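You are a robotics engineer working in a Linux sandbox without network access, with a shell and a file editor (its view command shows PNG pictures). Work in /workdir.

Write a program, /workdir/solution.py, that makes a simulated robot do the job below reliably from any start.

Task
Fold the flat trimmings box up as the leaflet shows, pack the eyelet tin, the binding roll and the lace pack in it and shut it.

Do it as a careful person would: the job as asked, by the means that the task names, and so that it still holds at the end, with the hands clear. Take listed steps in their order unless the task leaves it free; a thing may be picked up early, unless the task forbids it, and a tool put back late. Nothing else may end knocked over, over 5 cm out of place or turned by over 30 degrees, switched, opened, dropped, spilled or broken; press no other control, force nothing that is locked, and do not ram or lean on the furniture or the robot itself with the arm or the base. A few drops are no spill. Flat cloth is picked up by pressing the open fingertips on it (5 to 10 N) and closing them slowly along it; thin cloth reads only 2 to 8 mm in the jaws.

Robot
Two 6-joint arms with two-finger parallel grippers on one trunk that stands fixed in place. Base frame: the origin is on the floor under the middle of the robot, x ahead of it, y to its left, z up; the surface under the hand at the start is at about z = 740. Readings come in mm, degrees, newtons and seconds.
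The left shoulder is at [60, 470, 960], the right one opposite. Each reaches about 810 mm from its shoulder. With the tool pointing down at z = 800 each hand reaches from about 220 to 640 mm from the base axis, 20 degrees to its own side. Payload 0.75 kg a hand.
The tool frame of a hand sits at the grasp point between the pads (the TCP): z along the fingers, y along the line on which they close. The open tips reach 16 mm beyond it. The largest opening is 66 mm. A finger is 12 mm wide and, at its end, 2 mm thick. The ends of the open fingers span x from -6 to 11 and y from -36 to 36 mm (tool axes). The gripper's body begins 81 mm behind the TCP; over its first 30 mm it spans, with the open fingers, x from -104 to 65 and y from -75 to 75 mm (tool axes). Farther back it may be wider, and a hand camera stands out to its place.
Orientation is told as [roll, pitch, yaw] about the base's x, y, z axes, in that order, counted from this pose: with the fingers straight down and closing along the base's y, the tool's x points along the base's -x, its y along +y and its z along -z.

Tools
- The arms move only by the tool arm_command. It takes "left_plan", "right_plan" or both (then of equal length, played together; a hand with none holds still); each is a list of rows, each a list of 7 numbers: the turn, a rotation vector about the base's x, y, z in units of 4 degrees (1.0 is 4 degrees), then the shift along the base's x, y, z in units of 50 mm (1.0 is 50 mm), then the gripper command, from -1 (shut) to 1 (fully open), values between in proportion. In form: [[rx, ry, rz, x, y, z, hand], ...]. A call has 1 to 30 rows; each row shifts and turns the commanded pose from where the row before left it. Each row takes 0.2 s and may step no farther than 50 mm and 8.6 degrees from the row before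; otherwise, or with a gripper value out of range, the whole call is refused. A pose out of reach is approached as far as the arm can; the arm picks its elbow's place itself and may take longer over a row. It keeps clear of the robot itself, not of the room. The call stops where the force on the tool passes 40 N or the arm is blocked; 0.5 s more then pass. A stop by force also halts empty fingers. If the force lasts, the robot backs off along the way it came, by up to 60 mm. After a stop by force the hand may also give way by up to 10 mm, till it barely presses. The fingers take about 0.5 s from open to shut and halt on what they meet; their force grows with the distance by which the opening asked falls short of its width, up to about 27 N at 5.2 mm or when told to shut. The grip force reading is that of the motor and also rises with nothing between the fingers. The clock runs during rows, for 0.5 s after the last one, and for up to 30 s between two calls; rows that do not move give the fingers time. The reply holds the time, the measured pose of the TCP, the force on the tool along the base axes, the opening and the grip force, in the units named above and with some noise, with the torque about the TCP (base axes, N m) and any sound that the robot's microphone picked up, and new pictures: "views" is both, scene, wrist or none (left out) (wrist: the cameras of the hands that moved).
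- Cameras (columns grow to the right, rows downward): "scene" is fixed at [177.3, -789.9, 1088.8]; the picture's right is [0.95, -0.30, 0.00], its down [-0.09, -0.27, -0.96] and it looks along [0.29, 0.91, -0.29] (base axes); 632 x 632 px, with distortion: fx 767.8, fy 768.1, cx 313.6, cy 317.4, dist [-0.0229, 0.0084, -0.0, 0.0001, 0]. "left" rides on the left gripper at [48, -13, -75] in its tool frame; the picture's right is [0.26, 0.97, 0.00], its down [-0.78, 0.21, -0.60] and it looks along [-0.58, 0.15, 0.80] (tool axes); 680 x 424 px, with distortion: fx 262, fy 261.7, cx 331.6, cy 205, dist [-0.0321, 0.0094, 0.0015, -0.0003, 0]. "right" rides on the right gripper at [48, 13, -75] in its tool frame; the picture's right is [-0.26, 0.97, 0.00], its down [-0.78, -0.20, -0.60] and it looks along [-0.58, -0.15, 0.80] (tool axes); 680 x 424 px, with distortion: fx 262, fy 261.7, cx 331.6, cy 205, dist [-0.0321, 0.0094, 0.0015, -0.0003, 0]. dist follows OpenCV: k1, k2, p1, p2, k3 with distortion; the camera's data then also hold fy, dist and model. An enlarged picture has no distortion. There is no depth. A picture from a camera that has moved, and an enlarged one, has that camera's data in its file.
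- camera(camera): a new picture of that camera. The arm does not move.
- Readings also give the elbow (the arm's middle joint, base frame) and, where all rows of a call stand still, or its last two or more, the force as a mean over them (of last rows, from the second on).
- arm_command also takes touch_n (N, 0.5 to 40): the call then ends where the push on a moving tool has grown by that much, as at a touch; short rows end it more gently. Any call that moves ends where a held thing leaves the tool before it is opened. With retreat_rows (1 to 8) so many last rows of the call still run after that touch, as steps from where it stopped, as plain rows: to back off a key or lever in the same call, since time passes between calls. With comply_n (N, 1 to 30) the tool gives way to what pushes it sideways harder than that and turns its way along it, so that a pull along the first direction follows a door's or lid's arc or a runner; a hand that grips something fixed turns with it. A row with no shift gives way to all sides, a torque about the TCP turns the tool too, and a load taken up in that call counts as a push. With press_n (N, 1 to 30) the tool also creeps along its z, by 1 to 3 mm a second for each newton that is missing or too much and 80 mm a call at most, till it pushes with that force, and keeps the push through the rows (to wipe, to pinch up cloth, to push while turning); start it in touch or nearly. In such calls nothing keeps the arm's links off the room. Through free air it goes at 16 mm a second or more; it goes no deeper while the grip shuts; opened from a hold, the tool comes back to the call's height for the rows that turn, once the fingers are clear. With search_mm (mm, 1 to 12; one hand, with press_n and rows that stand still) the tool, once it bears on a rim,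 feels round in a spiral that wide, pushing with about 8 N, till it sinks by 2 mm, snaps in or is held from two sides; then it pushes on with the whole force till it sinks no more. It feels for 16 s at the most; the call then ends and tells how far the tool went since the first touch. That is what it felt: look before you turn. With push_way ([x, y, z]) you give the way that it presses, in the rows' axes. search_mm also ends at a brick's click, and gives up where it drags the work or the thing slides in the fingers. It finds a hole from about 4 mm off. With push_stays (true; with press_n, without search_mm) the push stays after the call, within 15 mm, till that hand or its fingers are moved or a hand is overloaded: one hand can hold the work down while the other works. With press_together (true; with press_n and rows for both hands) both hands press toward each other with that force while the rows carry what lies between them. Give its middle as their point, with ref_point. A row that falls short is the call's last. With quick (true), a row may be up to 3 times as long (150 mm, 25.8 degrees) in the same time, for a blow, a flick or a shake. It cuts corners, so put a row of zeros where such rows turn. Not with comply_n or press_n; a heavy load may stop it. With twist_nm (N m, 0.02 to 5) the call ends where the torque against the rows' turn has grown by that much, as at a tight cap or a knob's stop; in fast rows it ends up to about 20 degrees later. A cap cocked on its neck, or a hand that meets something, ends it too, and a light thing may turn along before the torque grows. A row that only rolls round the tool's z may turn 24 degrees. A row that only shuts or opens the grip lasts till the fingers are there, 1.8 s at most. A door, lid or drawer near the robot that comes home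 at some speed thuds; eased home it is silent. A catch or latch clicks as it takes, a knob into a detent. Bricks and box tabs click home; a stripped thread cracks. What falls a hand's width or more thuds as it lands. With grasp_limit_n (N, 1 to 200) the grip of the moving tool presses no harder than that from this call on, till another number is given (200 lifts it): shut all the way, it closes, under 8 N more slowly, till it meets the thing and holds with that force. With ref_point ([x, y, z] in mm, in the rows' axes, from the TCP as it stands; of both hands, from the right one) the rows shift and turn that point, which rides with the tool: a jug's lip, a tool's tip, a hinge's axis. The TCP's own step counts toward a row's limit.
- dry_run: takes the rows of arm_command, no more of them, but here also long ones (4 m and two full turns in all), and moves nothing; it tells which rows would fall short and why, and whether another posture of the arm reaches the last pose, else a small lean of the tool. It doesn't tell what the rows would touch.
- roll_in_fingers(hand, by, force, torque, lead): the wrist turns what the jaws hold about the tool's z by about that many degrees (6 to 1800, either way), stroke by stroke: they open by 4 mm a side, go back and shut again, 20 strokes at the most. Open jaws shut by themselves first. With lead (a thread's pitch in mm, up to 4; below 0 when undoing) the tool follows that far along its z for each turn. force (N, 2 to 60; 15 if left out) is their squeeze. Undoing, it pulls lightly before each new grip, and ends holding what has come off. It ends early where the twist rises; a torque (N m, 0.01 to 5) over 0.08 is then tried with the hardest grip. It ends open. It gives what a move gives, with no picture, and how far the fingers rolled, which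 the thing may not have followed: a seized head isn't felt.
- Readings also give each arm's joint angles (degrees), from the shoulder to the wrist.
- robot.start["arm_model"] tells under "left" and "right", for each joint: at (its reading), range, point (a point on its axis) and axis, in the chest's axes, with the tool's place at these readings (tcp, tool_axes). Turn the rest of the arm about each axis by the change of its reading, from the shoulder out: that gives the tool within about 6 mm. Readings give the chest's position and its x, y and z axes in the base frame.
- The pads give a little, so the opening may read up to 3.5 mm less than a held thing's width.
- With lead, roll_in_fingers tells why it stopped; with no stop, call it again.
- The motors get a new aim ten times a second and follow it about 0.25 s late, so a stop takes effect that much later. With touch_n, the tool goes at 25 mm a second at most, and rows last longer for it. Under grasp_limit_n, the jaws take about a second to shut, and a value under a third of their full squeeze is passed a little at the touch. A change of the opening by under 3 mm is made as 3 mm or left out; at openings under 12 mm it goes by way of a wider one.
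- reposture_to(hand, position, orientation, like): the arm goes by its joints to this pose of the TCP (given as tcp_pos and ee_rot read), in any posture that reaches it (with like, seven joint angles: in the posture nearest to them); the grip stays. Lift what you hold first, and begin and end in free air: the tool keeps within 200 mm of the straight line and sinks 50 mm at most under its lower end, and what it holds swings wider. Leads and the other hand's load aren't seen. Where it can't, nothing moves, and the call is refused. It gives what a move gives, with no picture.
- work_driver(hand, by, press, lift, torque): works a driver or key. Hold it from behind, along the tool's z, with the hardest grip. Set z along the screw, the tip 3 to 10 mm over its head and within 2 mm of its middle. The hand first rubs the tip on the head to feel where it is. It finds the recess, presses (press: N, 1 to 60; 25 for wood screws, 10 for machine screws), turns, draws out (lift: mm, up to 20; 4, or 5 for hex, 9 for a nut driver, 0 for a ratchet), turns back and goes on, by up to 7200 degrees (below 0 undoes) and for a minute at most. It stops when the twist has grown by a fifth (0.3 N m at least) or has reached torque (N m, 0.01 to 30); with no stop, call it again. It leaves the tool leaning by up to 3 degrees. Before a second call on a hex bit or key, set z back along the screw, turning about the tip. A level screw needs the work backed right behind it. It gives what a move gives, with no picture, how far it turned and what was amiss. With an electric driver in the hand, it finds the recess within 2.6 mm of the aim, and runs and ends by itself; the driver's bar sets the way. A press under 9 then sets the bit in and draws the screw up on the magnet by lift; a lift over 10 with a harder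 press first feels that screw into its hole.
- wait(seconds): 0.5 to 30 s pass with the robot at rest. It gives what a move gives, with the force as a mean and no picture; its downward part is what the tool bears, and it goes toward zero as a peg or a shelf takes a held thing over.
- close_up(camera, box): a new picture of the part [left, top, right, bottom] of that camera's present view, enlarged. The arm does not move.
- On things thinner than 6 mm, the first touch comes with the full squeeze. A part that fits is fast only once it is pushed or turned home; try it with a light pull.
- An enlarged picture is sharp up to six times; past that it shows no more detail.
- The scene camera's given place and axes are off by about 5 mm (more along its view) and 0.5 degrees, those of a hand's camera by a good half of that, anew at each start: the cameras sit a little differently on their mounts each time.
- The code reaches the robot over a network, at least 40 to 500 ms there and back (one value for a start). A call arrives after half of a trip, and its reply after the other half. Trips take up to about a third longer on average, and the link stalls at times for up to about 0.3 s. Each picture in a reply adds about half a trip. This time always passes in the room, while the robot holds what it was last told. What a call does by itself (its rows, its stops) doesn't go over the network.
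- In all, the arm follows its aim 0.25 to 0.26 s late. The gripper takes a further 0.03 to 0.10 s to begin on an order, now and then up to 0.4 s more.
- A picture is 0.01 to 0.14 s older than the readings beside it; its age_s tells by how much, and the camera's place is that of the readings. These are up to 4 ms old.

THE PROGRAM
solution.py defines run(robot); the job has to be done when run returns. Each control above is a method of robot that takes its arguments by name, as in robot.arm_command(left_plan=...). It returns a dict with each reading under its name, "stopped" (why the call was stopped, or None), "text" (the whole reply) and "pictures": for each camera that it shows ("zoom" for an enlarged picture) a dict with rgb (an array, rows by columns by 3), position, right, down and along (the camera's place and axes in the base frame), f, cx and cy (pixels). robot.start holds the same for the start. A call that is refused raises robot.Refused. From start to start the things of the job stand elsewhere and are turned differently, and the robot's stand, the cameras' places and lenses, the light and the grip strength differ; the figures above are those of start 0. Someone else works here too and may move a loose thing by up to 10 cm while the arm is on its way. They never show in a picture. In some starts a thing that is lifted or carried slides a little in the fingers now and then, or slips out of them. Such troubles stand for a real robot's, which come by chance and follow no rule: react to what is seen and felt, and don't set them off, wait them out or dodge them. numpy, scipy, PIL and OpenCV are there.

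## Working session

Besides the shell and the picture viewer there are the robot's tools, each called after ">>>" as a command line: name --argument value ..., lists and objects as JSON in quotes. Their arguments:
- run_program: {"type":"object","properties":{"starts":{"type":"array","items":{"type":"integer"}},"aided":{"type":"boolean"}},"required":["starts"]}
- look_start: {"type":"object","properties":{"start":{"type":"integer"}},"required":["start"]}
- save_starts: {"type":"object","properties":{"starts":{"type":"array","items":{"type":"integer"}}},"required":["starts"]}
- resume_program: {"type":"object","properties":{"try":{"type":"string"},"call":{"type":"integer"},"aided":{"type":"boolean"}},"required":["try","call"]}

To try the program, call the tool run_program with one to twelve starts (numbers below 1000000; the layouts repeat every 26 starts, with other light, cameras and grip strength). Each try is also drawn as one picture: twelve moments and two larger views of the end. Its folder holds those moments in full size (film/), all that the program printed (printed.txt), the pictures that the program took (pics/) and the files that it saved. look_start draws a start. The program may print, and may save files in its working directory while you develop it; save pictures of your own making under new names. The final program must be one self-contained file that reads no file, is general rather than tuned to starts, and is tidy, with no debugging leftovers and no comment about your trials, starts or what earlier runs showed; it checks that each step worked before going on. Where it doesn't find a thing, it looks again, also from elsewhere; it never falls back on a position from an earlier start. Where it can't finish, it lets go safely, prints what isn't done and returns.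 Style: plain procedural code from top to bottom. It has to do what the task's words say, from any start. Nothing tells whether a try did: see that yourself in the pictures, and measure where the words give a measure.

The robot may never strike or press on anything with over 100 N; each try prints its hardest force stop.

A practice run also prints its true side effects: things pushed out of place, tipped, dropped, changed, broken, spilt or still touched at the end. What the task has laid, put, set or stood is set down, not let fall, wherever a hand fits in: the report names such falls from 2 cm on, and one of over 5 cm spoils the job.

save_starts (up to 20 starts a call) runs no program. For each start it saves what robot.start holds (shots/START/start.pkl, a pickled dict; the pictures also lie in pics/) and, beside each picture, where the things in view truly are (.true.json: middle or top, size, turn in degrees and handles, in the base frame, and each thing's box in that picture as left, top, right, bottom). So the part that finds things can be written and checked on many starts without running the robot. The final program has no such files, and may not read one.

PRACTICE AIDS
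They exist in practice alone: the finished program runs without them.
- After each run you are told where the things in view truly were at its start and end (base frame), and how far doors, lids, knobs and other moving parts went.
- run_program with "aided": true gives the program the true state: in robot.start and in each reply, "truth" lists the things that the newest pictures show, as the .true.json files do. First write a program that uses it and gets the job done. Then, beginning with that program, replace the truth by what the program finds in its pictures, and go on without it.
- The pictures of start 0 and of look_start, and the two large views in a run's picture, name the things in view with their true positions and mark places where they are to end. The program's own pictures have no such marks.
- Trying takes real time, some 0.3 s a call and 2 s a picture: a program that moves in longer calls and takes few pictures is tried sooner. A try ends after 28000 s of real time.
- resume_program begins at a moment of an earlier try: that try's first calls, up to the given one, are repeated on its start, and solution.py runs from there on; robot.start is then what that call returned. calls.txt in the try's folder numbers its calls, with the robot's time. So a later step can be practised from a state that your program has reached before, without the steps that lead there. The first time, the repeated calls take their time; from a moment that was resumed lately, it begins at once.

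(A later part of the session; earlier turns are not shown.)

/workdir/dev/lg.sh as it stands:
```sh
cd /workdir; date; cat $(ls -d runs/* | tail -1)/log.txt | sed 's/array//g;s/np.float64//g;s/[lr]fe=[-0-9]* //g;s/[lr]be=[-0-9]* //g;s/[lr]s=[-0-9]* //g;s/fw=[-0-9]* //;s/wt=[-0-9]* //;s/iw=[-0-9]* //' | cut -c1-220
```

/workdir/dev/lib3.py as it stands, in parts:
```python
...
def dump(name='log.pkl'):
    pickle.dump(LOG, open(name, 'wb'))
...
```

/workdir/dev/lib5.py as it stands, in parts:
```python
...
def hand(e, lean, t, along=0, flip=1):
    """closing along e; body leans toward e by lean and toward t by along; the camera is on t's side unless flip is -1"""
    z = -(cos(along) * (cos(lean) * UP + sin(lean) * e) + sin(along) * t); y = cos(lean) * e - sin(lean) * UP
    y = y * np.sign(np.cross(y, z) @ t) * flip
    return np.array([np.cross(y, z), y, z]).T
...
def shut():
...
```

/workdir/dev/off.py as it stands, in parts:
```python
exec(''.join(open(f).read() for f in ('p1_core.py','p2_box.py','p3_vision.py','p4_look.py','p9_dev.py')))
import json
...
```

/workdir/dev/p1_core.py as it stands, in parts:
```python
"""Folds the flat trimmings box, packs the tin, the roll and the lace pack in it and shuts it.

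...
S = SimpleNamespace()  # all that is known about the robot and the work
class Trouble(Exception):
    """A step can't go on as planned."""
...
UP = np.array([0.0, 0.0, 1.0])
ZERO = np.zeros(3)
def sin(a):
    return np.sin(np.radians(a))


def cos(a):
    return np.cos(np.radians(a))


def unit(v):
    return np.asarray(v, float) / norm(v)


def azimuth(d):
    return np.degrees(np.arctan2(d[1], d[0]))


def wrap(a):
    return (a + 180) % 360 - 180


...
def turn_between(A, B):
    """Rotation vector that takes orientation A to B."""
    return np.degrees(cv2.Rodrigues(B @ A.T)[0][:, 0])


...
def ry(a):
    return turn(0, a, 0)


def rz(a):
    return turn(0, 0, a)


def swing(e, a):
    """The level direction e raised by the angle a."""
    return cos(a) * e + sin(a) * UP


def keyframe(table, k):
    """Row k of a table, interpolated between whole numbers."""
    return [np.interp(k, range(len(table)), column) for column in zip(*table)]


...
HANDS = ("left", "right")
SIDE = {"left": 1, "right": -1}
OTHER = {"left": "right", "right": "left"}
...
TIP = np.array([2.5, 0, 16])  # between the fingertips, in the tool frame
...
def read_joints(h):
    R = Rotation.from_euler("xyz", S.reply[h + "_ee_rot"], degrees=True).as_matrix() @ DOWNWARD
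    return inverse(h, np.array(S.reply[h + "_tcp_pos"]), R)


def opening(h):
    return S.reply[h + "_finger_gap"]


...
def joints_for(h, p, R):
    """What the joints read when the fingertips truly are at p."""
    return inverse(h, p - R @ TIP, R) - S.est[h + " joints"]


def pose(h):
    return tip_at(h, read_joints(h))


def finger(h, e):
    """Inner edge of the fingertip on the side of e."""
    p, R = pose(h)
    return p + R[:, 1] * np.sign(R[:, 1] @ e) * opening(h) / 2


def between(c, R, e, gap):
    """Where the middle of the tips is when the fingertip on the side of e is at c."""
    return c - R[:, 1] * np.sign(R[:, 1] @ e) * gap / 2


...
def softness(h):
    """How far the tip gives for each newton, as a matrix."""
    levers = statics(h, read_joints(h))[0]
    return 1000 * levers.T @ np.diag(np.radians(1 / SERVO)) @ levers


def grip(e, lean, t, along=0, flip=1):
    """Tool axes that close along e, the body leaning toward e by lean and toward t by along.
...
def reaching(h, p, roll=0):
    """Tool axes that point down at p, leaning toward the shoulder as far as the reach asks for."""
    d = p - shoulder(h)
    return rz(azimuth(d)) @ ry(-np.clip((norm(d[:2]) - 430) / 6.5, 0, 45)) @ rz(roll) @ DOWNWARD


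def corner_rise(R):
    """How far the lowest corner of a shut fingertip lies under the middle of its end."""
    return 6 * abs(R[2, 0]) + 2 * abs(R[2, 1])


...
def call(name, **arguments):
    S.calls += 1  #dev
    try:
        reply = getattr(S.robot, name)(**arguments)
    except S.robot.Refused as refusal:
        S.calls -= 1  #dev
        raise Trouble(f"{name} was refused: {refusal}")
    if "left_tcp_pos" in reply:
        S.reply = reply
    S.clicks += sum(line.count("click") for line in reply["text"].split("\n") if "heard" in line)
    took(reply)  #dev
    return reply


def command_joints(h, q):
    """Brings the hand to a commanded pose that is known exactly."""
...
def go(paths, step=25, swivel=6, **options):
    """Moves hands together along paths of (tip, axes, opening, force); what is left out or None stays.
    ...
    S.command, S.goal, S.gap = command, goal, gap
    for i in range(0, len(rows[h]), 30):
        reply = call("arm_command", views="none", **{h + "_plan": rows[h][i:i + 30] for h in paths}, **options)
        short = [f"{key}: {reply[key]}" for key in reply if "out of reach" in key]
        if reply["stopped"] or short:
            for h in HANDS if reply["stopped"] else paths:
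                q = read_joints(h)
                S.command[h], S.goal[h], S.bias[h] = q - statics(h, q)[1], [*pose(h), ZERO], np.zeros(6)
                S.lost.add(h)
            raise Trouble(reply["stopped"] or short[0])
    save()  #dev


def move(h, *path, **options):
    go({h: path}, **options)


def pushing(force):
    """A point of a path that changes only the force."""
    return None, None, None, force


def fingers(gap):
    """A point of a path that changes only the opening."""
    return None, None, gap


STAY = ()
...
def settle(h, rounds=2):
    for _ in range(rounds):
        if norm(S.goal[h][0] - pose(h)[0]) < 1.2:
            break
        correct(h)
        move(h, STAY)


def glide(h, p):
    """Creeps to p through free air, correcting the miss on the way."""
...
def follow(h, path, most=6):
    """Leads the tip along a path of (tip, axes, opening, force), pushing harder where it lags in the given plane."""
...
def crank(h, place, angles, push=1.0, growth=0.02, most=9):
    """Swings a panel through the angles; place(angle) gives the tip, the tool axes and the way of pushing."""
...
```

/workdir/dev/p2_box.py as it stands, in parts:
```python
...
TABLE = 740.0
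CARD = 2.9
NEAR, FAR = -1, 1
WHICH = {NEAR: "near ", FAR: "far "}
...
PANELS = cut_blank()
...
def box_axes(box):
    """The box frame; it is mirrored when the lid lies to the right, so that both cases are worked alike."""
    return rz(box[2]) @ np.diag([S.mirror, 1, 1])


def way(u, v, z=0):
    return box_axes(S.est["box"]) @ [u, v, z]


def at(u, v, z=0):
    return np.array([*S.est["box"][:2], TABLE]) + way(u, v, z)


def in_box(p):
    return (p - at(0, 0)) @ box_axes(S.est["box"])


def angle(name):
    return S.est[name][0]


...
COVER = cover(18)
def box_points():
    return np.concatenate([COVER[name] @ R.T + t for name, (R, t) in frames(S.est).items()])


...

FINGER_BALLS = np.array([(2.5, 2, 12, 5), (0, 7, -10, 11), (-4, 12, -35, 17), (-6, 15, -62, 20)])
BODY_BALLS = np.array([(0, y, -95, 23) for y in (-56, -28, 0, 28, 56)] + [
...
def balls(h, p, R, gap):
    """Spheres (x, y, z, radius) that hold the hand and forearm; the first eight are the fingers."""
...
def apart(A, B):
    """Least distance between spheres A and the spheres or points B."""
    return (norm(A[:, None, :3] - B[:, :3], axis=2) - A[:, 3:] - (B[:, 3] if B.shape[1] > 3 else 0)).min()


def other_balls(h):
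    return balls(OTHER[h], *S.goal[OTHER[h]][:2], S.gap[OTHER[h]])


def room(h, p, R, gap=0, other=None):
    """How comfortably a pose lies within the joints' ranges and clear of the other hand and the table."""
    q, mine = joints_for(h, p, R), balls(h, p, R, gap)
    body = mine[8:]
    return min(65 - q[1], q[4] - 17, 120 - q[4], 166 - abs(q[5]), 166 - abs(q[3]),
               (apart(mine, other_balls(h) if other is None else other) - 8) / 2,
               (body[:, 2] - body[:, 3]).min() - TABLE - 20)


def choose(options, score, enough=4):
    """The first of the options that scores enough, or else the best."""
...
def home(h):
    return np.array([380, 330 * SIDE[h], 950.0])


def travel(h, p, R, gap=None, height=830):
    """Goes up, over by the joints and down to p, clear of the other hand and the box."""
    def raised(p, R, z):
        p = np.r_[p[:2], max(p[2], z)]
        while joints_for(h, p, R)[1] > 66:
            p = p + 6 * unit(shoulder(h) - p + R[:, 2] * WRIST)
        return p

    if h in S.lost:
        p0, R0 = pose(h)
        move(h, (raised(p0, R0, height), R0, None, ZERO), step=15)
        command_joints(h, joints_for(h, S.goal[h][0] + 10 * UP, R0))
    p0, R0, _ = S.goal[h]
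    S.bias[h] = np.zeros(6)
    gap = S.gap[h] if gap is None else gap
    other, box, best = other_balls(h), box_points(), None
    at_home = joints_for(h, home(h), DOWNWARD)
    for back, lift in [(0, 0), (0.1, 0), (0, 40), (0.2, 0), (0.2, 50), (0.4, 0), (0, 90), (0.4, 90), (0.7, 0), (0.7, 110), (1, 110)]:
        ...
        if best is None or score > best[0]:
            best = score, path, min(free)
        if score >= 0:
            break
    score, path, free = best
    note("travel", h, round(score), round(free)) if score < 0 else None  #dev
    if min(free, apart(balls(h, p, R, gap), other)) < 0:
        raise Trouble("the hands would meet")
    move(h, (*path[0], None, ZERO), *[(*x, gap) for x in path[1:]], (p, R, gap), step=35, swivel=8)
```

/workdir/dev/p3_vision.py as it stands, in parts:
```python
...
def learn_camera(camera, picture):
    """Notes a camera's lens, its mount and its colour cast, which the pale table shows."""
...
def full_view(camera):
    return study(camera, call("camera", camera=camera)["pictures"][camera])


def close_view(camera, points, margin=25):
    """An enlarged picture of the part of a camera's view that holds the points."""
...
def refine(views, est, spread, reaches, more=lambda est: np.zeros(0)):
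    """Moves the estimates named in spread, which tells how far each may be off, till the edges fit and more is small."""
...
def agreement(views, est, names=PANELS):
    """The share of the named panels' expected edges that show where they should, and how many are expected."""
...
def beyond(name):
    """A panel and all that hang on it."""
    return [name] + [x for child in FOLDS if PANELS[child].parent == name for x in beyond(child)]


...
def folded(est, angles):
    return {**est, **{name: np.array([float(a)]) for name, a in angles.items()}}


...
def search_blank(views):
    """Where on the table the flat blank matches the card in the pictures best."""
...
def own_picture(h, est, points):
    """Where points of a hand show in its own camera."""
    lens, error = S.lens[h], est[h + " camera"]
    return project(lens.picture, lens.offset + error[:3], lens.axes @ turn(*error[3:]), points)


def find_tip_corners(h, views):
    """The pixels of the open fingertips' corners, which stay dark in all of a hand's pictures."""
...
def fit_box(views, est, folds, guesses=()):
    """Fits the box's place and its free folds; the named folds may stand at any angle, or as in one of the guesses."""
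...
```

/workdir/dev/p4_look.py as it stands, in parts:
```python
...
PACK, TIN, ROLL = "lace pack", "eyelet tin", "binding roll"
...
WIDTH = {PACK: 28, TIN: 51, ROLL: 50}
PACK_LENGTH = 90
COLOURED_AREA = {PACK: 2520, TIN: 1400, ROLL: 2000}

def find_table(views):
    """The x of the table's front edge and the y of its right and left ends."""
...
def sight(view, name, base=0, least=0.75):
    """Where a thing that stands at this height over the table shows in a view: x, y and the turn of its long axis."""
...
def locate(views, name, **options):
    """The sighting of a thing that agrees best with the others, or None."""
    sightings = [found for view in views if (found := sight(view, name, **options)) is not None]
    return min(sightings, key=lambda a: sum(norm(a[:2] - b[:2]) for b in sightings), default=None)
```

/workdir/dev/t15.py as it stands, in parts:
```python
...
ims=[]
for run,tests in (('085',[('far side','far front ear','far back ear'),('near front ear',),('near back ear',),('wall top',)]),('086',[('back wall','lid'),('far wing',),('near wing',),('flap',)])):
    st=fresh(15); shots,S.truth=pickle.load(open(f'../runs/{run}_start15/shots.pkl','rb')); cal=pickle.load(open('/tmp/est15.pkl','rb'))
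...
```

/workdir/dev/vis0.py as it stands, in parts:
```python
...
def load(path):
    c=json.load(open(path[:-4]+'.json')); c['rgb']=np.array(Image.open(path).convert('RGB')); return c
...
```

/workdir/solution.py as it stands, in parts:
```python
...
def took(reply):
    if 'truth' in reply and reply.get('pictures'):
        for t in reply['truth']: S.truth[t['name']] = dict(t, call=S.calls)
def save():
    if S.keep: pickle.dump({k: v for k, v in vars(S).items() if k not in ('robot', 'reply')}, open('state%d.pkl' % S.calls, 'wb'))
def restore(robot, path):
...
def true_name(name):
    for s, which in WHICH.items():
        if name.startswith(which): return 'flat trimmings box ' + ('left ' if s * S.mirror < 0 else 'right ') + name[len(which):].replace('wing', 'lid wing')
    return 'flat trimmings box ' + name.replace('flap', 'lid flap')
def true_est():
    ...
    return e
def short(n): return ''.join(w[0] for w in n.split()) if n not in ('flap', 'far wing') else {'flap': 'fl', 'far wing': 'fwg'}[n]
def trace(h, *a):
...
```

```bash
cd /workdir; for r in 073 074 075 076 077 ; do echo "## $r"; cat runs/${r}_start15/log.txt | sed 's/array//g;s/np.float64//g;s/[lr]fe=[-0-9]* //g;s/[lr]be=[-0-9]* //g;s/[lr]s=[-0-9]* //g;s/fw=[-0-9]* //;s/wt=[-0-9]* //;s/iw=[-0-9]* //' | cut -c1-150 | grep -E "leaned|shut|squeezed|STOP" | head -34; done; diff <(sed -n '/^def squeeze/,/return g/p' runs/074_start15/solution.py) <(sed -n '/^def squeeze/,/return g/p' runs/077_start15/solution.py); grep -n "squeeze(k" runs/07[347]_start15/solution.py | cut -c1-200
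```

```text
## 073
462 shut l [-77.3 181.5   2.9] [-122.5  182.3    0.7] err [ 2.3  0.5 -0.2] g 45.3 7.9 [531 -83 742  30   0]
463 leaned l [-76.9 181.5   3.1] [-121.7  182.3    6.9] err [ 0.5  0.4 -0.1] g 44.9 6.7 [531 -83 742  30   0]
464 leaned l [-77.2 181.5   3.1] [-121.   182.4   11. ] err [ 0.3  0.4 -0.3] g 44.5 6.8 [531 -83 742  30   0]
465 leaned l [-77.  181.5   3.1] [-119.1  182.4   15.3] err [ 0.6  0.4 -0.2] g 43.8 6.5 [531 -83 742  30   0]
466 leaned l [-77.  181.8   3.4] [-117.1  182.7   19.3] err [ 0.7  0.7 -0. ] g 43.1 7.2 [531 -83 742  30   0]
467 leaned l [-76.8 181.9   3.3] [-114.3  182.8   22.7] err [ 1.   0.8 -0.2] g 42.2 7.3 [531 -83 742  30   0]
468 leaned l [-76.6 182.2   3.7] [-111.3  183.1   26. ] err [ 1.2  1.2 -0. ] g 41.2 7.3 [531 -83 742  30   0]
472 squeezed llw=19 [531 -82 742  30   0]
## 074
529 shut l [122.  196.3  -0.3] [ 78.  196.1   2.2] err [-0.1  0.2 -0.6] g 44.0 9.4 llw=96 [531 -83 742  30   0]
530 leaned l [121.4 196.3   6.8] [ 78.  196.    2.8] err [-0.2  0.1  0.4] g 43.6 8.0 llw=96 [531 -83 742  30   0]
531 leaned l [120.4 196.7  11.2] [ 78.  196.2   3.1] err [-0.3  0.4  0.7] g 43.2 6.9 llw=96 [531 -83 742  30   0]
532 leaned l [ 97.8 196.7   8.4] [ 80.1 196.7   3.2] err [-9.9  0.6 -2.7] g 18.4 0.0 llw=96 [531 -83 742  30   0]
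533 leaned l [ 84.5 197.6   3.3]  err [-13.5   1.5  -7.2] g 0.0 15.8 llw=96 [531 -83 742  30   0]
534 leaned l [ 84.6 197.7   3. ]  err [-12.2   1.6  -9.3] g 0.0 15.7 llw=96 [531 -83 742  30   0]
535 leaned l [ 84.4 197.6   3. ]  err [-11.1   1.5 -10.9] g 0.0 15.7 llw=96 [531 -83 742  30   0]
539 squeezed rlw=5 llw=96 [534 -77 742  29   0]
581 shut l [ 17.6 233.7   4.4] [ 16.5 275.9   2.3] err [-1.2 -0.9 -0.2] g 42.2 7.6 rlw=6 llw=96 [534 -78 742  29   0]
582 leaned l [ 17.7 233.7   4.2] [ 16.5 275.4   7.8] err [-0.5 -0.2 -0.5] g 41.9 7.1 rlw=6 llw=96 [534 -78 742  29   0]
583 leaned l [ 17.3 233.7   4.2] [ 15.9 274.8  11.4] err [-1.  -0.1 -0.7] g 41.8 7.1 rlw=6 llw=96 [534 -78 742  29   0]
584 leaned l [ 15.9 239.8   4.8] [ 15.6 261.6  10.8] err [-1.9 -3.  -2.7] g 22.7 1.0 rlw=6 llw=96 [534 -78 742  29   0]
585 leaned l [ 12.7 252.6   4.4]  err [-4.9 -0.3 -8.1] g 0.0 4.4 rlw=6 llw=96 [534 -78 742  29   0]
586 leaned l [ 12.6 252.7   4.3]  err [-5.   0.8 -9.9] g 0.0 4.5 rlw=6 llw=96 [534 -78 742  29   0]
587 leaned l [ 12.8 252.9   4.2]  err [ -4.9   2.3 -11.6] g 0.0 4.3 rlw=6 llw=96 [534 -78 742  29   0]
591 squeezed rlw=6 llw=96 [520 -62 742  29   0]
## 075
531 leaned l [ 76.7 193.9   3.3]  err [-14.6   0.6  -9.7] g 0.0 0.7 rlw=3 llw=96 [534 -78 742  30   0]
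533 leaned l [ 76.6 193.8   3.1]  err [-14.8   0.6  -9.9] g 0.0 0.4 rlw=3 llw=96 [534 -78 742  30   0]
535 leaned l [ 76.6 193.9   3.2]  err [-14.7   0.6  -9.8] g 0.0 0.0 rlw=3 llw=96 [534 -78 742  30   0]
537 leaned l [ 76.6 193.9   3.2]  err [-14.7   0.6  -9.8] g 0.0 0.2 rlw=3 llw=96 [534 -78 742  30   0]
539 leaned l [ 76.6 193.9   3.2]  err [-14.7   0.6  -9.8] g 0.0 0.0 rlw=3 llw=96 [534 -78 742  30   0]
541 leaned l [ 76.6 193.9   3.2]  err [-14.7   0.6  -9.8] g 0.0 0.0 rlw=3 llw=96 [534 -78 742  30   0]
543 leaned l [ 76.6 193.9   3.2]  err [-14.7   0.6  -9.8] g 0.0 0.0 rlw=3 llw=96 [534 -78 742  30   0]
545 leaned l [ 76.7 194.    3.2]  err [-14.7   0.7  -9.8] g 0.0 0.0 rlw=3 llw=96 [534 -78 742  30   0]
## 076
530 shut l [121.6 195.5  -0. ] [ 78.  195.3   2.4] err [ 0.2  0.3 -0.3] g 43.7 11.1 llw=96 [531 -82 742  30   0]
532 leaned l [121.  195.4   7. ] [ 77.9 195.1   2.7] err [-0.2 -0.   0.1] g 43.3 10.6 rlw=12 llw=96 [531 -82 742  30   0]
534 leaned l [119.4 195.   11.4] [ 77.4 194.5   2.9] err [-0.3  0.3  0.2] g 42.8 11.5 rlw=19 llw=96 [531 -81 742  30   0]
536 leaned l [119.2 194.5  13.4] [ 88.  194.6   3.4] err [ 3.2  3.6 -0.7] g 32.8 11.4 rlw=22 llw=96 [531 -79 742  31   0]
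538 leaned l [117.9 194.5  16.3] [ 88.  194.6   3.5] err [ 3.6  3.6 -1.2] g 32.5 10.6 rlw=27 llw=96 [531 -79 742  31   0]
540 leaned l [116.2 194.6  19.5] [ 88.1 194.6   3.6] err [ 4.   3.7 -1.5] g 32.3 11.8 rlw=34 llw=96 [531 -79 742  31   0]
542 leaned l [114.1 194.3  22.2] [ 87.9 194.2   3.6] err [ 4.3  3.3 -1.8] g 32.2 11.6 rlw=39 llw=96 [531 -79 742  31   0]
544 leaned l [114.  194.3  22.3] [ 88.  194.2   3.6] err [ 4.3  3.3 -1.7] g 32.1 11.6 rlw=39 llw=96 [531 -79 742  31   0]
546 leaned l [113.9 194.3  22.3] [ 87.9 194.3   3.6] err [ 4.2  3.3 -1.7] g 32.1 11.9 rlw=39 llw=96 [531 -79 742  31   0]
548 leaned l [113.9 194.3  22.3] [ 87.9 194.3   3.6] err [ 4.2  3.3 -1.7] g 32.1 11.9 rlw=39 llw=96 [531 -79 742  31   0]
## 077
529 shut l [121.2 198.5  -0.3] [ 79.5 197.9   2. ] err [-2.4  0.9 -0.6] g 41.8 13.8 llw=96 [531 -83 742  30   0]
530 leaned l [120.6 198.3   6.6] [ 79.4 197.7   2.6] err [-0.2  0.1  0.4] g 41.4 12.6 llw=96 [531 -83 742  30   0]
531 leaned l [119.4 198.6  10.9] [ 79.3 197.9   2.8] err [-0.5  0.3  0.5] g 41.0 11.3 llw=96 [531 -83 742  30   0]
532 leaned l [117.8 198.9  15.2] [ 79.2 198.2   3.2] err [-0.7  0.6  0.8] g 40.5 10.5 llw=96 [531 -83 742  30   0]
533 leaned l [115.8 200.6  17.7] [ 83.7 200.3   3.7] err [1.5 2.5 0.4] g 35.0 9.1 llw=96 [531 -83 742  30   0]
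534 leaned l [114.1 201.6  19.6] [ 85.7 201.3   3.7] err [ 2.8  3.5 -0.5] g 32.6 11.5 llw=96 [531 -83 742  30   0]
535 leaned l [112.1 201.6  22.3] [ 85.5 201.2   3.6] err [ 3.   3.4 -0.9] g 32.5 10.8 llw=96 [531 -83 742  30   0]
539 squeezed rlw=14 llw=96 [530 -80 742  31   0]
580 shut l [ 19.1 237.3   4.3] [ 17.7 275.5   2.3] err [-1.1 -1.3 -0.3] g 38.2 11.0 rlw=94 llw=96 [530 -80 742  31   0]
581 leaned l [ 18.7 237.2   3.9] [ 17.3 275.    7.2] err [-1.1 -0.2 -0.7] g 38.0 11.0 rlw=94 llw=96 [530 -80 742  31   0]
582 leaned l [ 18.8 237.3   4. ] [ 17.3 274.3  10.8] err [-1.1 -0.2 -0.8] g 37.6 11.3 rlw=94 llw=96 [530 -80 742  31   0]
583 leaned l [ 18.6 237.2   4.3] [ 17.1 272.9  14.8] err [-1.3 -0.4 -0.6] g 37.3 11.3 rlw=94 llw=96 [530 -80 742  31   0]
584 leaned l [ 18.5 237.2   4.3] [ 17.1 271.4  18.2] err [-1.3 -0.3 -0.7] g 37.0 10.5 rlw=94 llw=96 [530 -80 742  31   0]
585 leaned l [ 18.3 237.3   4.3] [ 16.8 269.3  21.5] err [-1.6 -0.4 -0.8] g 36.4 11.5 rlw=94 llw=96 [530 -80 742  31   0]
586 leaned l [ 18.2 238.2   4.5] [ 17.  267.2  24.4] err [-1.5  0.2 -0.8] g 35.2 10.4 rlw=94 llw=96 [530 -80 742  31   0]
STOP stopped in row 2 (left hand): the force on the tool passed its limit at 40 N (the readings are from after the stop); the commanded pose is now th
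592 squeezed rlw=94 lf=17 llw=96 [529 -80 742  31   0]
runs/073_start15/solution.py:331:        log(squeeze(k, O, e, tt, w, along, flip, -34, a=11)); park(k); look(); sh('squeezed')
runs/074_start15/solution.py:331:        log(squeeze(k, O, e, tt, w, along, flip, -34, a=11)); park(k); look(); sh('squeezed')
runs/077_start15/solution.py:331:        log(squeeze(k, O, e, tt, w, along, flip, -36, N=26, limit=12, a=7)); park(k); look(); sh('squeezed')
```

```bash
cd /workdir; for r in 078 079 082 083 ; do echo "## $r"; cat runs/${r}_start15/log.txt | sed 's/array//g;s/np.float64//g;s/[lr]fe=[-0-9]* //g;s/[lr]be=[-0-9]* //g;s/[lr]s=[-0-9]* //g;s/fw=[-0-9]* //;s/wt=[-0-9]* //;s/iw=[-0-9]* //' | cut -c1-170 | head -40; done
```

```text
## 078
choose (-1,) -1.7
643 pinched l [  1.3 243.8  14.8] [  1.3 241.7  15.4] err [ 1.7 -2.4  0.1] g 2.2 19.9 rlw=94 lf=73 llw=96 [422 -27 742  30   0]
645 lifted l [  1.  159.8 157. ] [  1.  157.9 156.1] err [ 2.2  2.2 -1.5] g 2.1 19.8 rlw=94 l=42 lf=52 llw=96 [423 -27 747  30   5]
648 let l [  1.2 232.8 144.7] [  1.3 198.8 143.1] err [ 1.6 -0.5 -0.5] g 34.0 0.0 rlw=94 l=16 lf=61 llw=96 [422 -27 741  30   0]
choose (-1,) -6.2
651 behind l [  1.5 234.4   4.6]  err [ 1.9 -0.5 -1. ] g 0.0 15.6 rlw=94 bw=2 l=16 lf=61 llw=96 [422 -27 741  30   0]
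653 35 l [  1.  192.4  96.8]  err [ 1.4  0.1 -2.4] g 0.0 15.3 rlw=94 bw=12 l=31 lf=61 llw=96 [422 -27 745  30   3]
## 079
choose (1, 10, 1) 9.5
641 pinched l [  1.8 240.   16.4] [  1.8 242.   15.9] err [ 0.8 -3.8  1. ] g 2.1 19.6 rlw=94 lf=76 llw=96 [421 -28 741  30   0]
643 lifted l [  1.7 140.9 166.6] [  1.7 142.8 167.2] err [ 0.7  0.3 -1.5] g 2.0 19.8 rlw=94 bw=56 l=10 lf=42 llw=96 [421 -28 741  30   0]
646 let l [  9.4 192.2 150.8] [  9.4 232.3 152. ] err [ 0.5 -0.3 -1.4] g 40.1 0.0 rlw=94 bw=20 lf=59 llw=96 [421 -28 741  30   0]
choose (1, 20, -1) 17.9
649 behind l [  1.6 221.2  34.8]  err [ 0.6 -0.2 -1.5] g 0.0 15.2 rlw=94 bw=20 lf=59 llw=96 [421 -28 741  30   0]
651 45 l [  3.3 167.  114. ]  err [ 2.3 -0.7 -2.6] g 0.0 15.9 rlw=94 bw=47 l=7 lf=59 llw=96 [421 -28 741  30   0]
653 60 l [  3.8 133.3 138.5]  err [ 2.3  1.1 -3.2] g 0.0 15.7 rlw=94 bw=59 l=9 lf=59 llw=96 [421 -29 741  30   0]
655 75 l [  4.4  93.9 154.1]  err [ 2.9 -0.3 -2.5] g 0.0 15.3 rlw=94 bw=75 l=9 lf=59 llw=96 [421 -29 741  30   0]
657 85 l [  5.1  66.2 160.2]  err [ 3.6 -0.5 -0.6] g 0.0 15.4 rlw=94 bw=86 l=9 lf=59 llw=96 [421 -29 741  30   0]
659 92 l [  4.2  46.5 158.5]  err [ 2.7 -0.5 -1.8] g 0.0 15.2 rlw=94 bw=91 l=12 lf=59 llw=96 [421 -29 741  30   0]
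661 rest l [  2.3 187.5 125.1]  err [ 0.8  0.7 -1.1] g 0.0 15.6 rlw=94 bw=45 lf=59 llw=96 [421 -29 741  30   0]
choose (1, 20, -1) 13.8
672 behind l [  1.3 238.7  41.6] [  1.3 192.6  87.4] err [ 1.3  0.4 -1.4] g 65.0 0.1 rlw=94 bw=40 lf=59 llw=96 [420 -29 742  30   0]
675 1 l [ -0.3 156.5  91.8] [ -0.2 110.5 137.5] err [-0.2 -0.8 -0.5] g 64.9 0.1 rlw=94 bw=70 l=4 lf=59 llw=96 [420 -29 742  30   1]
678 2 l [  1.3 115.   69. ] [  1.8  69.2 114.9] err [ 1.5 -0.8  0.3] g 64.9 0.1 rlw=94 bw=87 l=5 lf=59 llw=96 [420 -29 742  30   0]
681 3 l [  0.9 103.7  45.3] [ 1.  58.  91.1] err [ 0.4  0.2 -0.5] g 64.7 0.0 rlw=94 bw=91 l=13 lf=59 llw=96 [420 -30 744  30   2]
683 4 l [ 1.4 91.1 37.6] [ 1.1 45.5 83.7] err [ 0.7 -0.3 -0.1] g 64.8 0.1 rlw=94 bw=91 l=33 lf=59 llw=96 [420 -30 743  30   1]
686 5 l [ 0.5 81.9 28.5] [ 0.8 36.  74.1] err [ 0.1  0.6 -0.7] g 64.7 0.1 rlw=94 bw=91 l=51 lf=59 llw=96 [420 -30 742  30   1]
689 6 l [ 0.9 78.2 21.3] [ 1.2 32.9 66.8] err [ 3.1 -0.5  1.7] g 64.2 0.0 rlw=94 bw=91 l=59 lf=56 llw=96 [423 -32 741  29   0]
## 082
688 out l [-0.  83.5 47.7] [ 0.2 27.4 79.6] err [ 1.   2.6 -3.6] g 64.5 0.1 rlw=94 bw=91 l=53 lf=59 llw=96 [421 -30 745  30   3]
690 off r [  -1.  -103.1   77.4]  err [-1.1 -0.3  0.4] g 0.0 16.4 rlw=94 bw=90 l=46 lf=59 llw=96 [425 -39 741  29   0]
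693 68 l [-2.1 87.7 37.1] [-1.3 30.9 69.7] err [-1.6 -0.2 -0.1] g 65.5 1.1 rlw=94 bw=91 l=59 lf=59 llw=96 [427 -44 741  29   0]
695 near r [  4.4 -70.3  86.6]  err [  2.4 -10.4  -1.2] g 0.0 15.7 rlw=94 bw=90 l=59 lf=71 llw=96 [427 -44 741  29   0]
697 (52, (1.2)) r [  3.9 -67.   80.8]  err [ 1.  -8.1 -1.8] g 0.0 16.0 rlw=94 bw=90 l=59 lf=81 llw=96 [426 -44 741  29   0]
699 (64, (2.1)) r [  4.5 -61.3  76.4]  err [ 0.7 -5.  -1.3] g 0.0 15.9 rlw=94 bw=90 l=60 lf=92 llw=96 [426 -44 741  28   0]
701 (76, (2.7)) r [  4.3 -55.5  72.8]  err [-0.2 -2.3 -0.8] g 0.0 15.7 rlw=94 bw=90 l=60 lf=103 llw=96 [425 -44 741  28   0]
703 (88, (2.7)) r [  4.1 -46.3  69.5]  err [-0.2  2.5 -0.7] g 0.0 16.0 rlw=94 bw=90 l=61 lf=118 llw=96 [425 -44 741  28   0]
705 (98, (2.6)) r [  3.9 -42.2  68.1]  err [-0.3  2.5 -0.1] g 0.0 15.6 rlw=94 bw=89 l=62 lf=125 llw=96 [425 -44 741  28   0]
707 (106, (2.7)) r [  4.3 -39.5  67.8]  err [0.2 1.7 0.8] g 0.0 15.8 rlw=94 bw=89 l=63 lf=129 llw=96 [425 -44 741  28   0]
710 72 r [  5.1 -39.4  60. ]  err [ 0.2  3.8 -0.4] g 0.0 15.5 rlw=94 bw=91 l=66 lf=134 llw=96 [425 -44 741  27   0]
710 72 l [-4.3 84.5 32.5] [-1.1 28.6 64.9] err [-2.4 -0.1 -1.2] g 64.7 0.0 rlw=94 bw=91 l=66 lf=134 llw=96 [425 -44 741  27   0]
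713 76 r [  3.6 -41.3  54. ]  err [-1.4  2.6 -0.6] g 0.0 15.8 rlw=94 bw=91 l=69 lf=131 llw=96 [425 -44 741  27   0]
713 76 l [-3.6 83.3 30.5] [-0.9 27.3 62.8] err [-2.   0.2  0.3] g 64.7 0.0 rlw=94 bw=91 l=69 lf=131 llw=96 [425 -44 741  27   0]
716 80 r [  4.8 -43.1  49.1]  err [-1.   1.5 -0.5] g 0.0 15.2 rlw=94 bw=91 l=71 lf=129 llw=96 [425 -44 741  26   0]
716 80 l [-3.7 79.6 29.6] [-0.7 26.7 60.8] err [-1.2 -0.5  2.5] g 61.5 0.1 rlw=94 bw=91 l=71 lf=129 llw=96 [425 -44 741  26   0]
719 away r [  5.1 -83.   68.8]  err [-0.1 -0.3 -0.2] g 0.0 15.8 rlw=94 bw=89 l=76 lf=95 llw=96 [426 -44 741  27   0]
## 083
721 over r [ -1.7 -44.7  89.9]  err [-0.8 -0.2 -1.1] g 0.0 15.8 rlw=94 bw=89 l=76 lf=95 llw=96 [427 -44 741  27   0]
723 25 r [ -2.5 -46.3  68. ]  err [-3.3 -1.3 -3. ] g 0.0 15.7 rlw=94 bw=88 l=83 lf=93 llw=96 [426 -44 741  26   0]
725 18 r [ -2.1 -45.3  61.3]  err [-2.1 -0.3 -2.7] g 0.0 16.0 rlw=94 bw=86 l=87 lf=90 llw=96 [426 -44 741  27   0]
727 10 r [ -2.  -46.4  53.6]  err [-1.5 -0.5 -2.4] g 0.0 15.9 rlw=94 bw=87 l=90 lf=88 llw=96 [426 -43 741  27   0]
729 pressed r [ -2.  -46.7  45.7]  err [-1.5 -0.8 -0.3] g 0.0 15.8 rlw=94 bw=87 l=94 lf=86 llw=96 [426 -43 741  27   0]
731 left off r [ -1.2 -46.5  45.2]  err [-2.1 -1.  -0.8] g 0.0 16.5 rlw=94 bw=88 l=94 lf=86 llw=96 [425 -44 741  27   0]
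734 off r [ -2.9 -45.9 103.6]  err [-1.8  0.7 -0.5] g 0.0 15.8 rlw=94 bw=87 l=94 lf=85 llw=96 [425 -44 741  26   0]
736 later r [ -1.9 -46.  106.3]  err [-0.8  0.6  2.3] g 0.0 15.4 rlw=94 bw=87 l=94 lf=85 llw=96 [425 -44 741  26   0]
738 later r [ -0.6 -45.8 111. ]  err [0.5 0.8 7. ] g 0.0 16.1 rlw=94 bw=87 l=94 lf=85 llw=96 [425 -44 741  26   0]
```

```bash
cd /workdir/dev; python3 - <<'E'
s=open('p4_look.py').read()
s=s.replace("COLOURED_AREA = {PACK: 2520, TIN: 1400, ROLL: 2000}","COLOURED_AREA = {PACK: 2400, TIN: 1650, ROLL: 1900}")
s+='''

# ---------------------------------------------------------------- looking

CAMERAS = (*HANDS, "scene")
SURVEYS = [(105, 35, 400, 0), (150, 20, 360, 70), (80, 25, 400, 30)]  # azimuth, zenith angle, distance, spin
CALIBRATION_VIEWS = [(40, 200, 180, 12, 400, 90), (0, 0, 170, 10, 340, 0), (0, 40, 180, 25, 300, -90), (0, 0, 90, 20, 300, 140),
                     (-20, 60, -120, 30, 280, 90), (0, 0, 200, 35, 330, 90), (0, 0, 70, 45, 300, 60), (0, 0, 70, 45, 300, -60)]


def aimed(h, target, az, zenith, distance, spin):
    """Tip and tool axes with which the hand's camera, so far from the target, sees it just past the fingers."""
    e = rz(az * SIDE[h])[:, 0]
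    R = grip(e, zenith, rz(-90 * SIDE[h]) @ -e) @ rz(spin * SIDE[h]) @ ry(14)
    return target + distance * swing(e, 90 - zenith) + R @ (TIP - [48, -13 * SIDE[h], -75]), R


def park(h, survey=0):
    """Takes the hand up to where its camera overlooks the box."""
    points = box_points()
    target = np.clip((points.min(0) + points.max(0)) / 2, [380, -60, TABLE], [480, 60, TABLE + 40])
    p, R = aimed(h, target + [0, 25 * SIDE[h], 0], *SURVEYS[survey])
    if h not in S.idle or norm(p - S.goal[h][0]) > 40 or norm(turn_between(R, S.goal[h][1])) > 5:
        travel(h, p, R, 66, height=930)
    S.idle.add(h)


def overview(survey=0):
    for h in HANDS:
        park(h, survey)
    return [full_view(camera) for camera in CAMERAS]


def find_blank():
    """Finds the blank, and from many views of it how far the joints and cameras are off their readings."""
    for survey in range(len(SURVEYS)):
        views = overview(survey)
        S.est["box"] = search_blank(views)
        S.mirror = 1 if abs(S.est["box"][2]) < 90 else -1
        for h in HANDS:
            for x, y, *view in CALIBRATION_VIEWS:
                p, R = aimed(h, np.array([440 + x, (60 + y) * SIDE[h] + at(0, 57)[1] / 2, TABLE]), *view)
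                if room(h, p, R, 66) > -3:
                    travel(h, p, R, 66, height=860)
                    views.append(full_view(h))
            park(h)
        corners = {h: find_tip_corners(h, views) for h in HANDS}
        S.est = refine(views, S.est, CALIBRATION, (50, 40, 30, 20, 12, 7, 4, 3, 3),
                       lambda est: np.ravel([own_picture(h, est, TIP_CORNERS) - corners[h] for h in HANDS]) / 0.7)
        for h in HANDS:
            S.goal[h] = [*pose(h), ZERO]
        report("blank", views)  #dev
        if agreement(views, S.est)[0] > 0.72:
            return views
    raise Trouble("the blank was not found")


def fit_views(views, folds, guesses=()):
    """Takes over the fit to these views if it is a good one."""
    def doubtful(est):
        return [name for name in FOLDS if name not in S.fixed and (found := agreement(views, est, [name]))[0] < 0.25 and found[1] > 25]

    est = fit_box(views, S.est, folds, guesses)
    if doubts := doubtful(est):
        note("doubts", doubts)  #dev
        est = max(est, fit_box(views, est, doubts), key=lambda trial: agreement(views, trial)[0])
    if good := agreement(views, est)[0] > 0.55:
        S.est = est
    report(f"see {folds} {good}", views, est)  #dev
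    return good


def see(*folds, guesses=()):
    """Looks at the box, also from elsewhere if need be, and brings its estimate up to date; the named folds have moved."""
    for h in HANDS:
        park(h)
    S.views = [close_view(camera, box_points(), 40) for camera in CAMERAS]
    if fit_views(S.views, folds, guesses):
        return
    for survey in (1, 2, 0):
        S.views = overview(survey)
        if fit_views(S.views, folds, guesses):
            return
    raise Trouble("the box can't be made out")


def note_things(views):
    """Takes over the places of those things that the views show, and tells which they are."""
    seen = {name: found for name in WIDTH if (found := locate(views, name)) is not None}
    S.things.update(seen)
    return seen


def find_thing(name):
    """Looks for a thing from all sides of the box and then over both ends of the table."""
    for survey in range(len(SURVEYS)):
        if name in note_things(overview(survey)):
            return
    for x, y in ((420, 300), (540, 240), (340, 380)):
        for h in HANDS:
            travel(h, *aimed(h, np.array([x, y * SIDE[h], TABLE]), 170, 20, 340, 0), 66, height=930)
            if name in note_things([full_view(h)]):
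                return
    raise Trouble(f"the {name} was not found")
'''
open('p4_look.py','w').write(s)

s=open('p2_box.py').read()
s=s.replace('''    """How comfortably a pose lies within the joints' ranges and clear of the other hand and the table."""
    q, mine = joints_for(h, p, R), balls(h, p, R, gap)
    body = mine[8:]
    return min(65 - q[1], q[4] - 17, 120 - q[4], 166 - abs(q[5]), 166 - abs(q[3]),
               (apart(mine, other_balls(h) if other is None else other) - 8) / 2,
               (body[:, 2] - body[:, 3]).min() - TABLE - 20)
''','''    """How comfortably a pose lies within the joints' ranges and clear of the other hand, the table and the trunk."""
    q, mine = joints_for(h, p, R), balls(h, p, R, gap)
    if other is None and OTHER[h] not in S.idle:
        other = other_balls(h)
    x, _, z = (mine[8:, :3] - mine[8:, 3:]).T
    return min(65 - q[1], q[4] - 17, 120 - q[4], 166 - abs(q[5]), 166 - abs(q[3]), z.min() - TABLE - 20,
               np.maximum(x - TRUNK[0], z - TRUNK[1]).min(), 99 if other is None else (apart(mine, other) - 8) / 2)
''')
s=s.replace('''FINGER_BALLS =''','''TRUNK = 183, 836  # x of its front and z of its top
FINGER_BALLS =''')
s=s.replace('''    if h in S.lost:
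        p0, R0 = pose(h)''','''    S.idle.discard(h)
    if OTHER[h] in S.idle and min(apart(balls(h, x, R, 66), other_balls(h)) for x in (p, raised(p, R, height))) < 60:
        travel(OTHER[h], home(OTHER[h]), reaching(OTHER[h], home(OTHER[h])), height=930)
        S.idle.add(OTHER[h])
    if h in S.lost:
        p0, R0 = pose(h)''')
s=s.replace('''(p, R, gap), step=35, swivel=8)''','''(p, R, gap), STAY, STAY, step=35, swivel=8)''')
open('p2_box.py','w').write(s)

s=open('p1_core.py').read()
s=s.replace('''                S.lost.add(h)
            raise Trouble(reply["stopped"] or short[0])
''','''                S.lost.add(h)
            note("STOP", reply["stopped"], short)  #dev
            if S.held or "held thing" not in (reply["stopped"] or ""):
                raise Trouble(reply["stopped"] or short[0])
            go({h: [(*goal[h][:2], None, goal[h][2])] for h in HANDS}, step, swivel, **options)  # card has only slid off a finger
            break
''')
open('p1_core.py','w').write(s)
E
cat > p5_fold.py <<'E'
# ---------------------------------------------------------------- holding and shifting the box

def lid_hand():
    return HANDS[S.mirror < 0]


def front_hand():
    return HANDS[S.mirror > 0]


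def holding_pose(h, p, roll=90):
    R = reaching(h, p, roll * SIDE[h])
    return p + corner_rise(R) * UP, R


def hold(h, u, v, roll=90, force=20):
    """Presses the shut fingertips on a spot of card that lies on the table."""
    p, R = holding_pose(h, at(u, v, CARD), roll)
    travel(h, p + 25 * UP, R, 0)
    move(h, (p,), pushing(-force * UP), step=6)


def lift_off(*hands):
    go({h: [(pose(h)[0], None, None, ZERO), (pose(h)[0] + 25 * UP,)] for h in hands}, step=8)


def pinch_wall(h, p, R, force=0):
    """Takes an upright wall between the fingers and pushes it down with that force."""
    travel(h, p + 45 * UP, R, 30)
    settle(h)
    move(h, (p,), step=8)
    move(h, fingers(0), STAY, STAY, pushing(-force * UP), grasp_limit_n=200)
    if not 1 < opening(h) < 13:
        raise Trouble("the wall was missed")


def release_wall(h):
    move(h, (pose(h)[0], None, None, ZERO), fingers(26), STAY, (pose(h)[0] + 50 * UP,), step=12)


def hold_for(h, spots, options, poses):
    """Holds the box down with the other hand so that this one has room for its poses, and tells the option chosen."""
    def score(option, spot):
        holder = holding_pose(OTHER[h], at(*spot[:2], CARD), spot[2])
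        other = balls(OTHER[h], *holder, 0)
        return min(room(OTHER[h], *holder, other=other + 999), *[room(h, *x, other=other) for x in poses(*option)])

    option, spot = choose([(option, spot) for option in options for spot in spots], score)
    note("hold_for", option, spot)  #dev
    hold(OTHER[h], *spot)
    return option


def station(x, y):
    """A place of the box where it lies turned so that each hand reaches its own end well."""
    return np.array([x, y * S.mirror, 90 - 60 * S.mirror])


def stations():
    """The places for raising the sides, for the ears and the front, for the lid's flaps and for packing."""
    return [station(max(405, S.front + 112), -15), station(405, -15), station(max(489, S.front + 210), -82), station(420, -25)]


def shift_to(place):
    shift = place - S.est["box"]
    return np.r_[shift[:2], wrap(shift[2])]


def lies_at(place):
    shift = shift_to(place)
    return abs(shift[0]) < 9 and abs(shift[1]) < 14 and abs(shift[2]) < 4


def carried(p, shift):
    """Where a point of the box comes to when the box is shifted and turned."""
    return at(0, 0) + np.r_[shift[:2], 0] + rz(shift[2]) @ (p - at(0, 0))


def drag_blank(place):
    """Slides the flat blank to a place with a fingertip of each hand."""
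    shift, lid, front = shift_to(place), lid_hand(), front_hand()

    def score(lid_spot, front_spot):
        worst = 99
        for t in (0, 0.5, 1):
            a, b = holding_pose(lid, carried(at(*lid_spot, CARD), t * shift)), holding_pose(front, carried(at(*front_spot, CARD), t * shift))
            worst = min(worst, room(lid, *a, other=balls(front, *b, 0)), room(front, *b, other=balls(lid, *a, 0)),
                        (min(a[0][0], b[0][0]) - S.front - 15) / 3)
        return worst

    spots = dict(zip((lid, front), choose([((u, v), (w, -100)) for u, v in ((60, 150), (60, 200), (20, 170), (100, 180), (113, 90))
                                           for w in (0, 40, -40, 70)], score)))
    for h in spots:
        hold(h, *spots[h], force=13)
    start = {h: pose(h)[0] for h in HANDS}
    count = int(max(norm(carried(start[h], shift) - start[h]) for h in HANDS) / 12) + 1
    push = {h: 3 * unit(carried(start[h], shift / 10) - start[h]) for h in HANDS}
    for k in range(1, count + 6):
        aim = {h: carried(start[h], shift * min(k / count, 1)) for h in HANDS}
        go({h: [(aim[h], holding_pose(h, aim[h])[1], 0, push[h] - 13 * UP)] for h in HANDS}, step=6)
        lag = {h: (aim[h] - pose(h)[0]) * [1, 1, 0] for h in HANDS}
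        line = unit(aim["left"] - aim["right"])
        stretch = (lag["left"] - lag["right"]) @ line / 2 * line
        if k >= count and max(norm(lag[h] - SIDE[h] * stretch) for h in HANDS) < 3:
            break
        for h in HANDS:
            force = (push[h] + 0.6 * np.linalg.solve(softness(h), lag[h] - SIDE[h] * stretch)) * [1, 1, 0]
            push[h] = force * min(1, 8 / norm(force))
    lift_off(*HANDS)
    S.est["box"] = S.est["box"] + shift


def slide_by_wall(place):
    """Slides the box to a place by its front wall or, till that is made, by its far side."""
    shift = shift_to(place)
    if "front wall" in S.fixed:
        h, p, e, t = front_hand(), at(0, -65.7, 25), way(0, -1), way(-1, 0)
    else:
        h, p, e, t = lid_hand(), at(91.5, 10, 20), way(1, 0), way(0, 1)
    R, = choose([(grip(e, 0, t, along, flip),) for along in (20, 25, 15, 30, 10) for flip in (1, -1)],
                lambda R: min(room(h, p, R, 30), room(h, carried(p, shift), rz(shift[2]) @ R, 30)), 6)
    pinch_wall(h, p, R)
    p, count = np.r_[pose(h)[0][:2], p[2]], int(max(norm(shift[:2]) / 15, abs(shift[2]) / 5)) + 1
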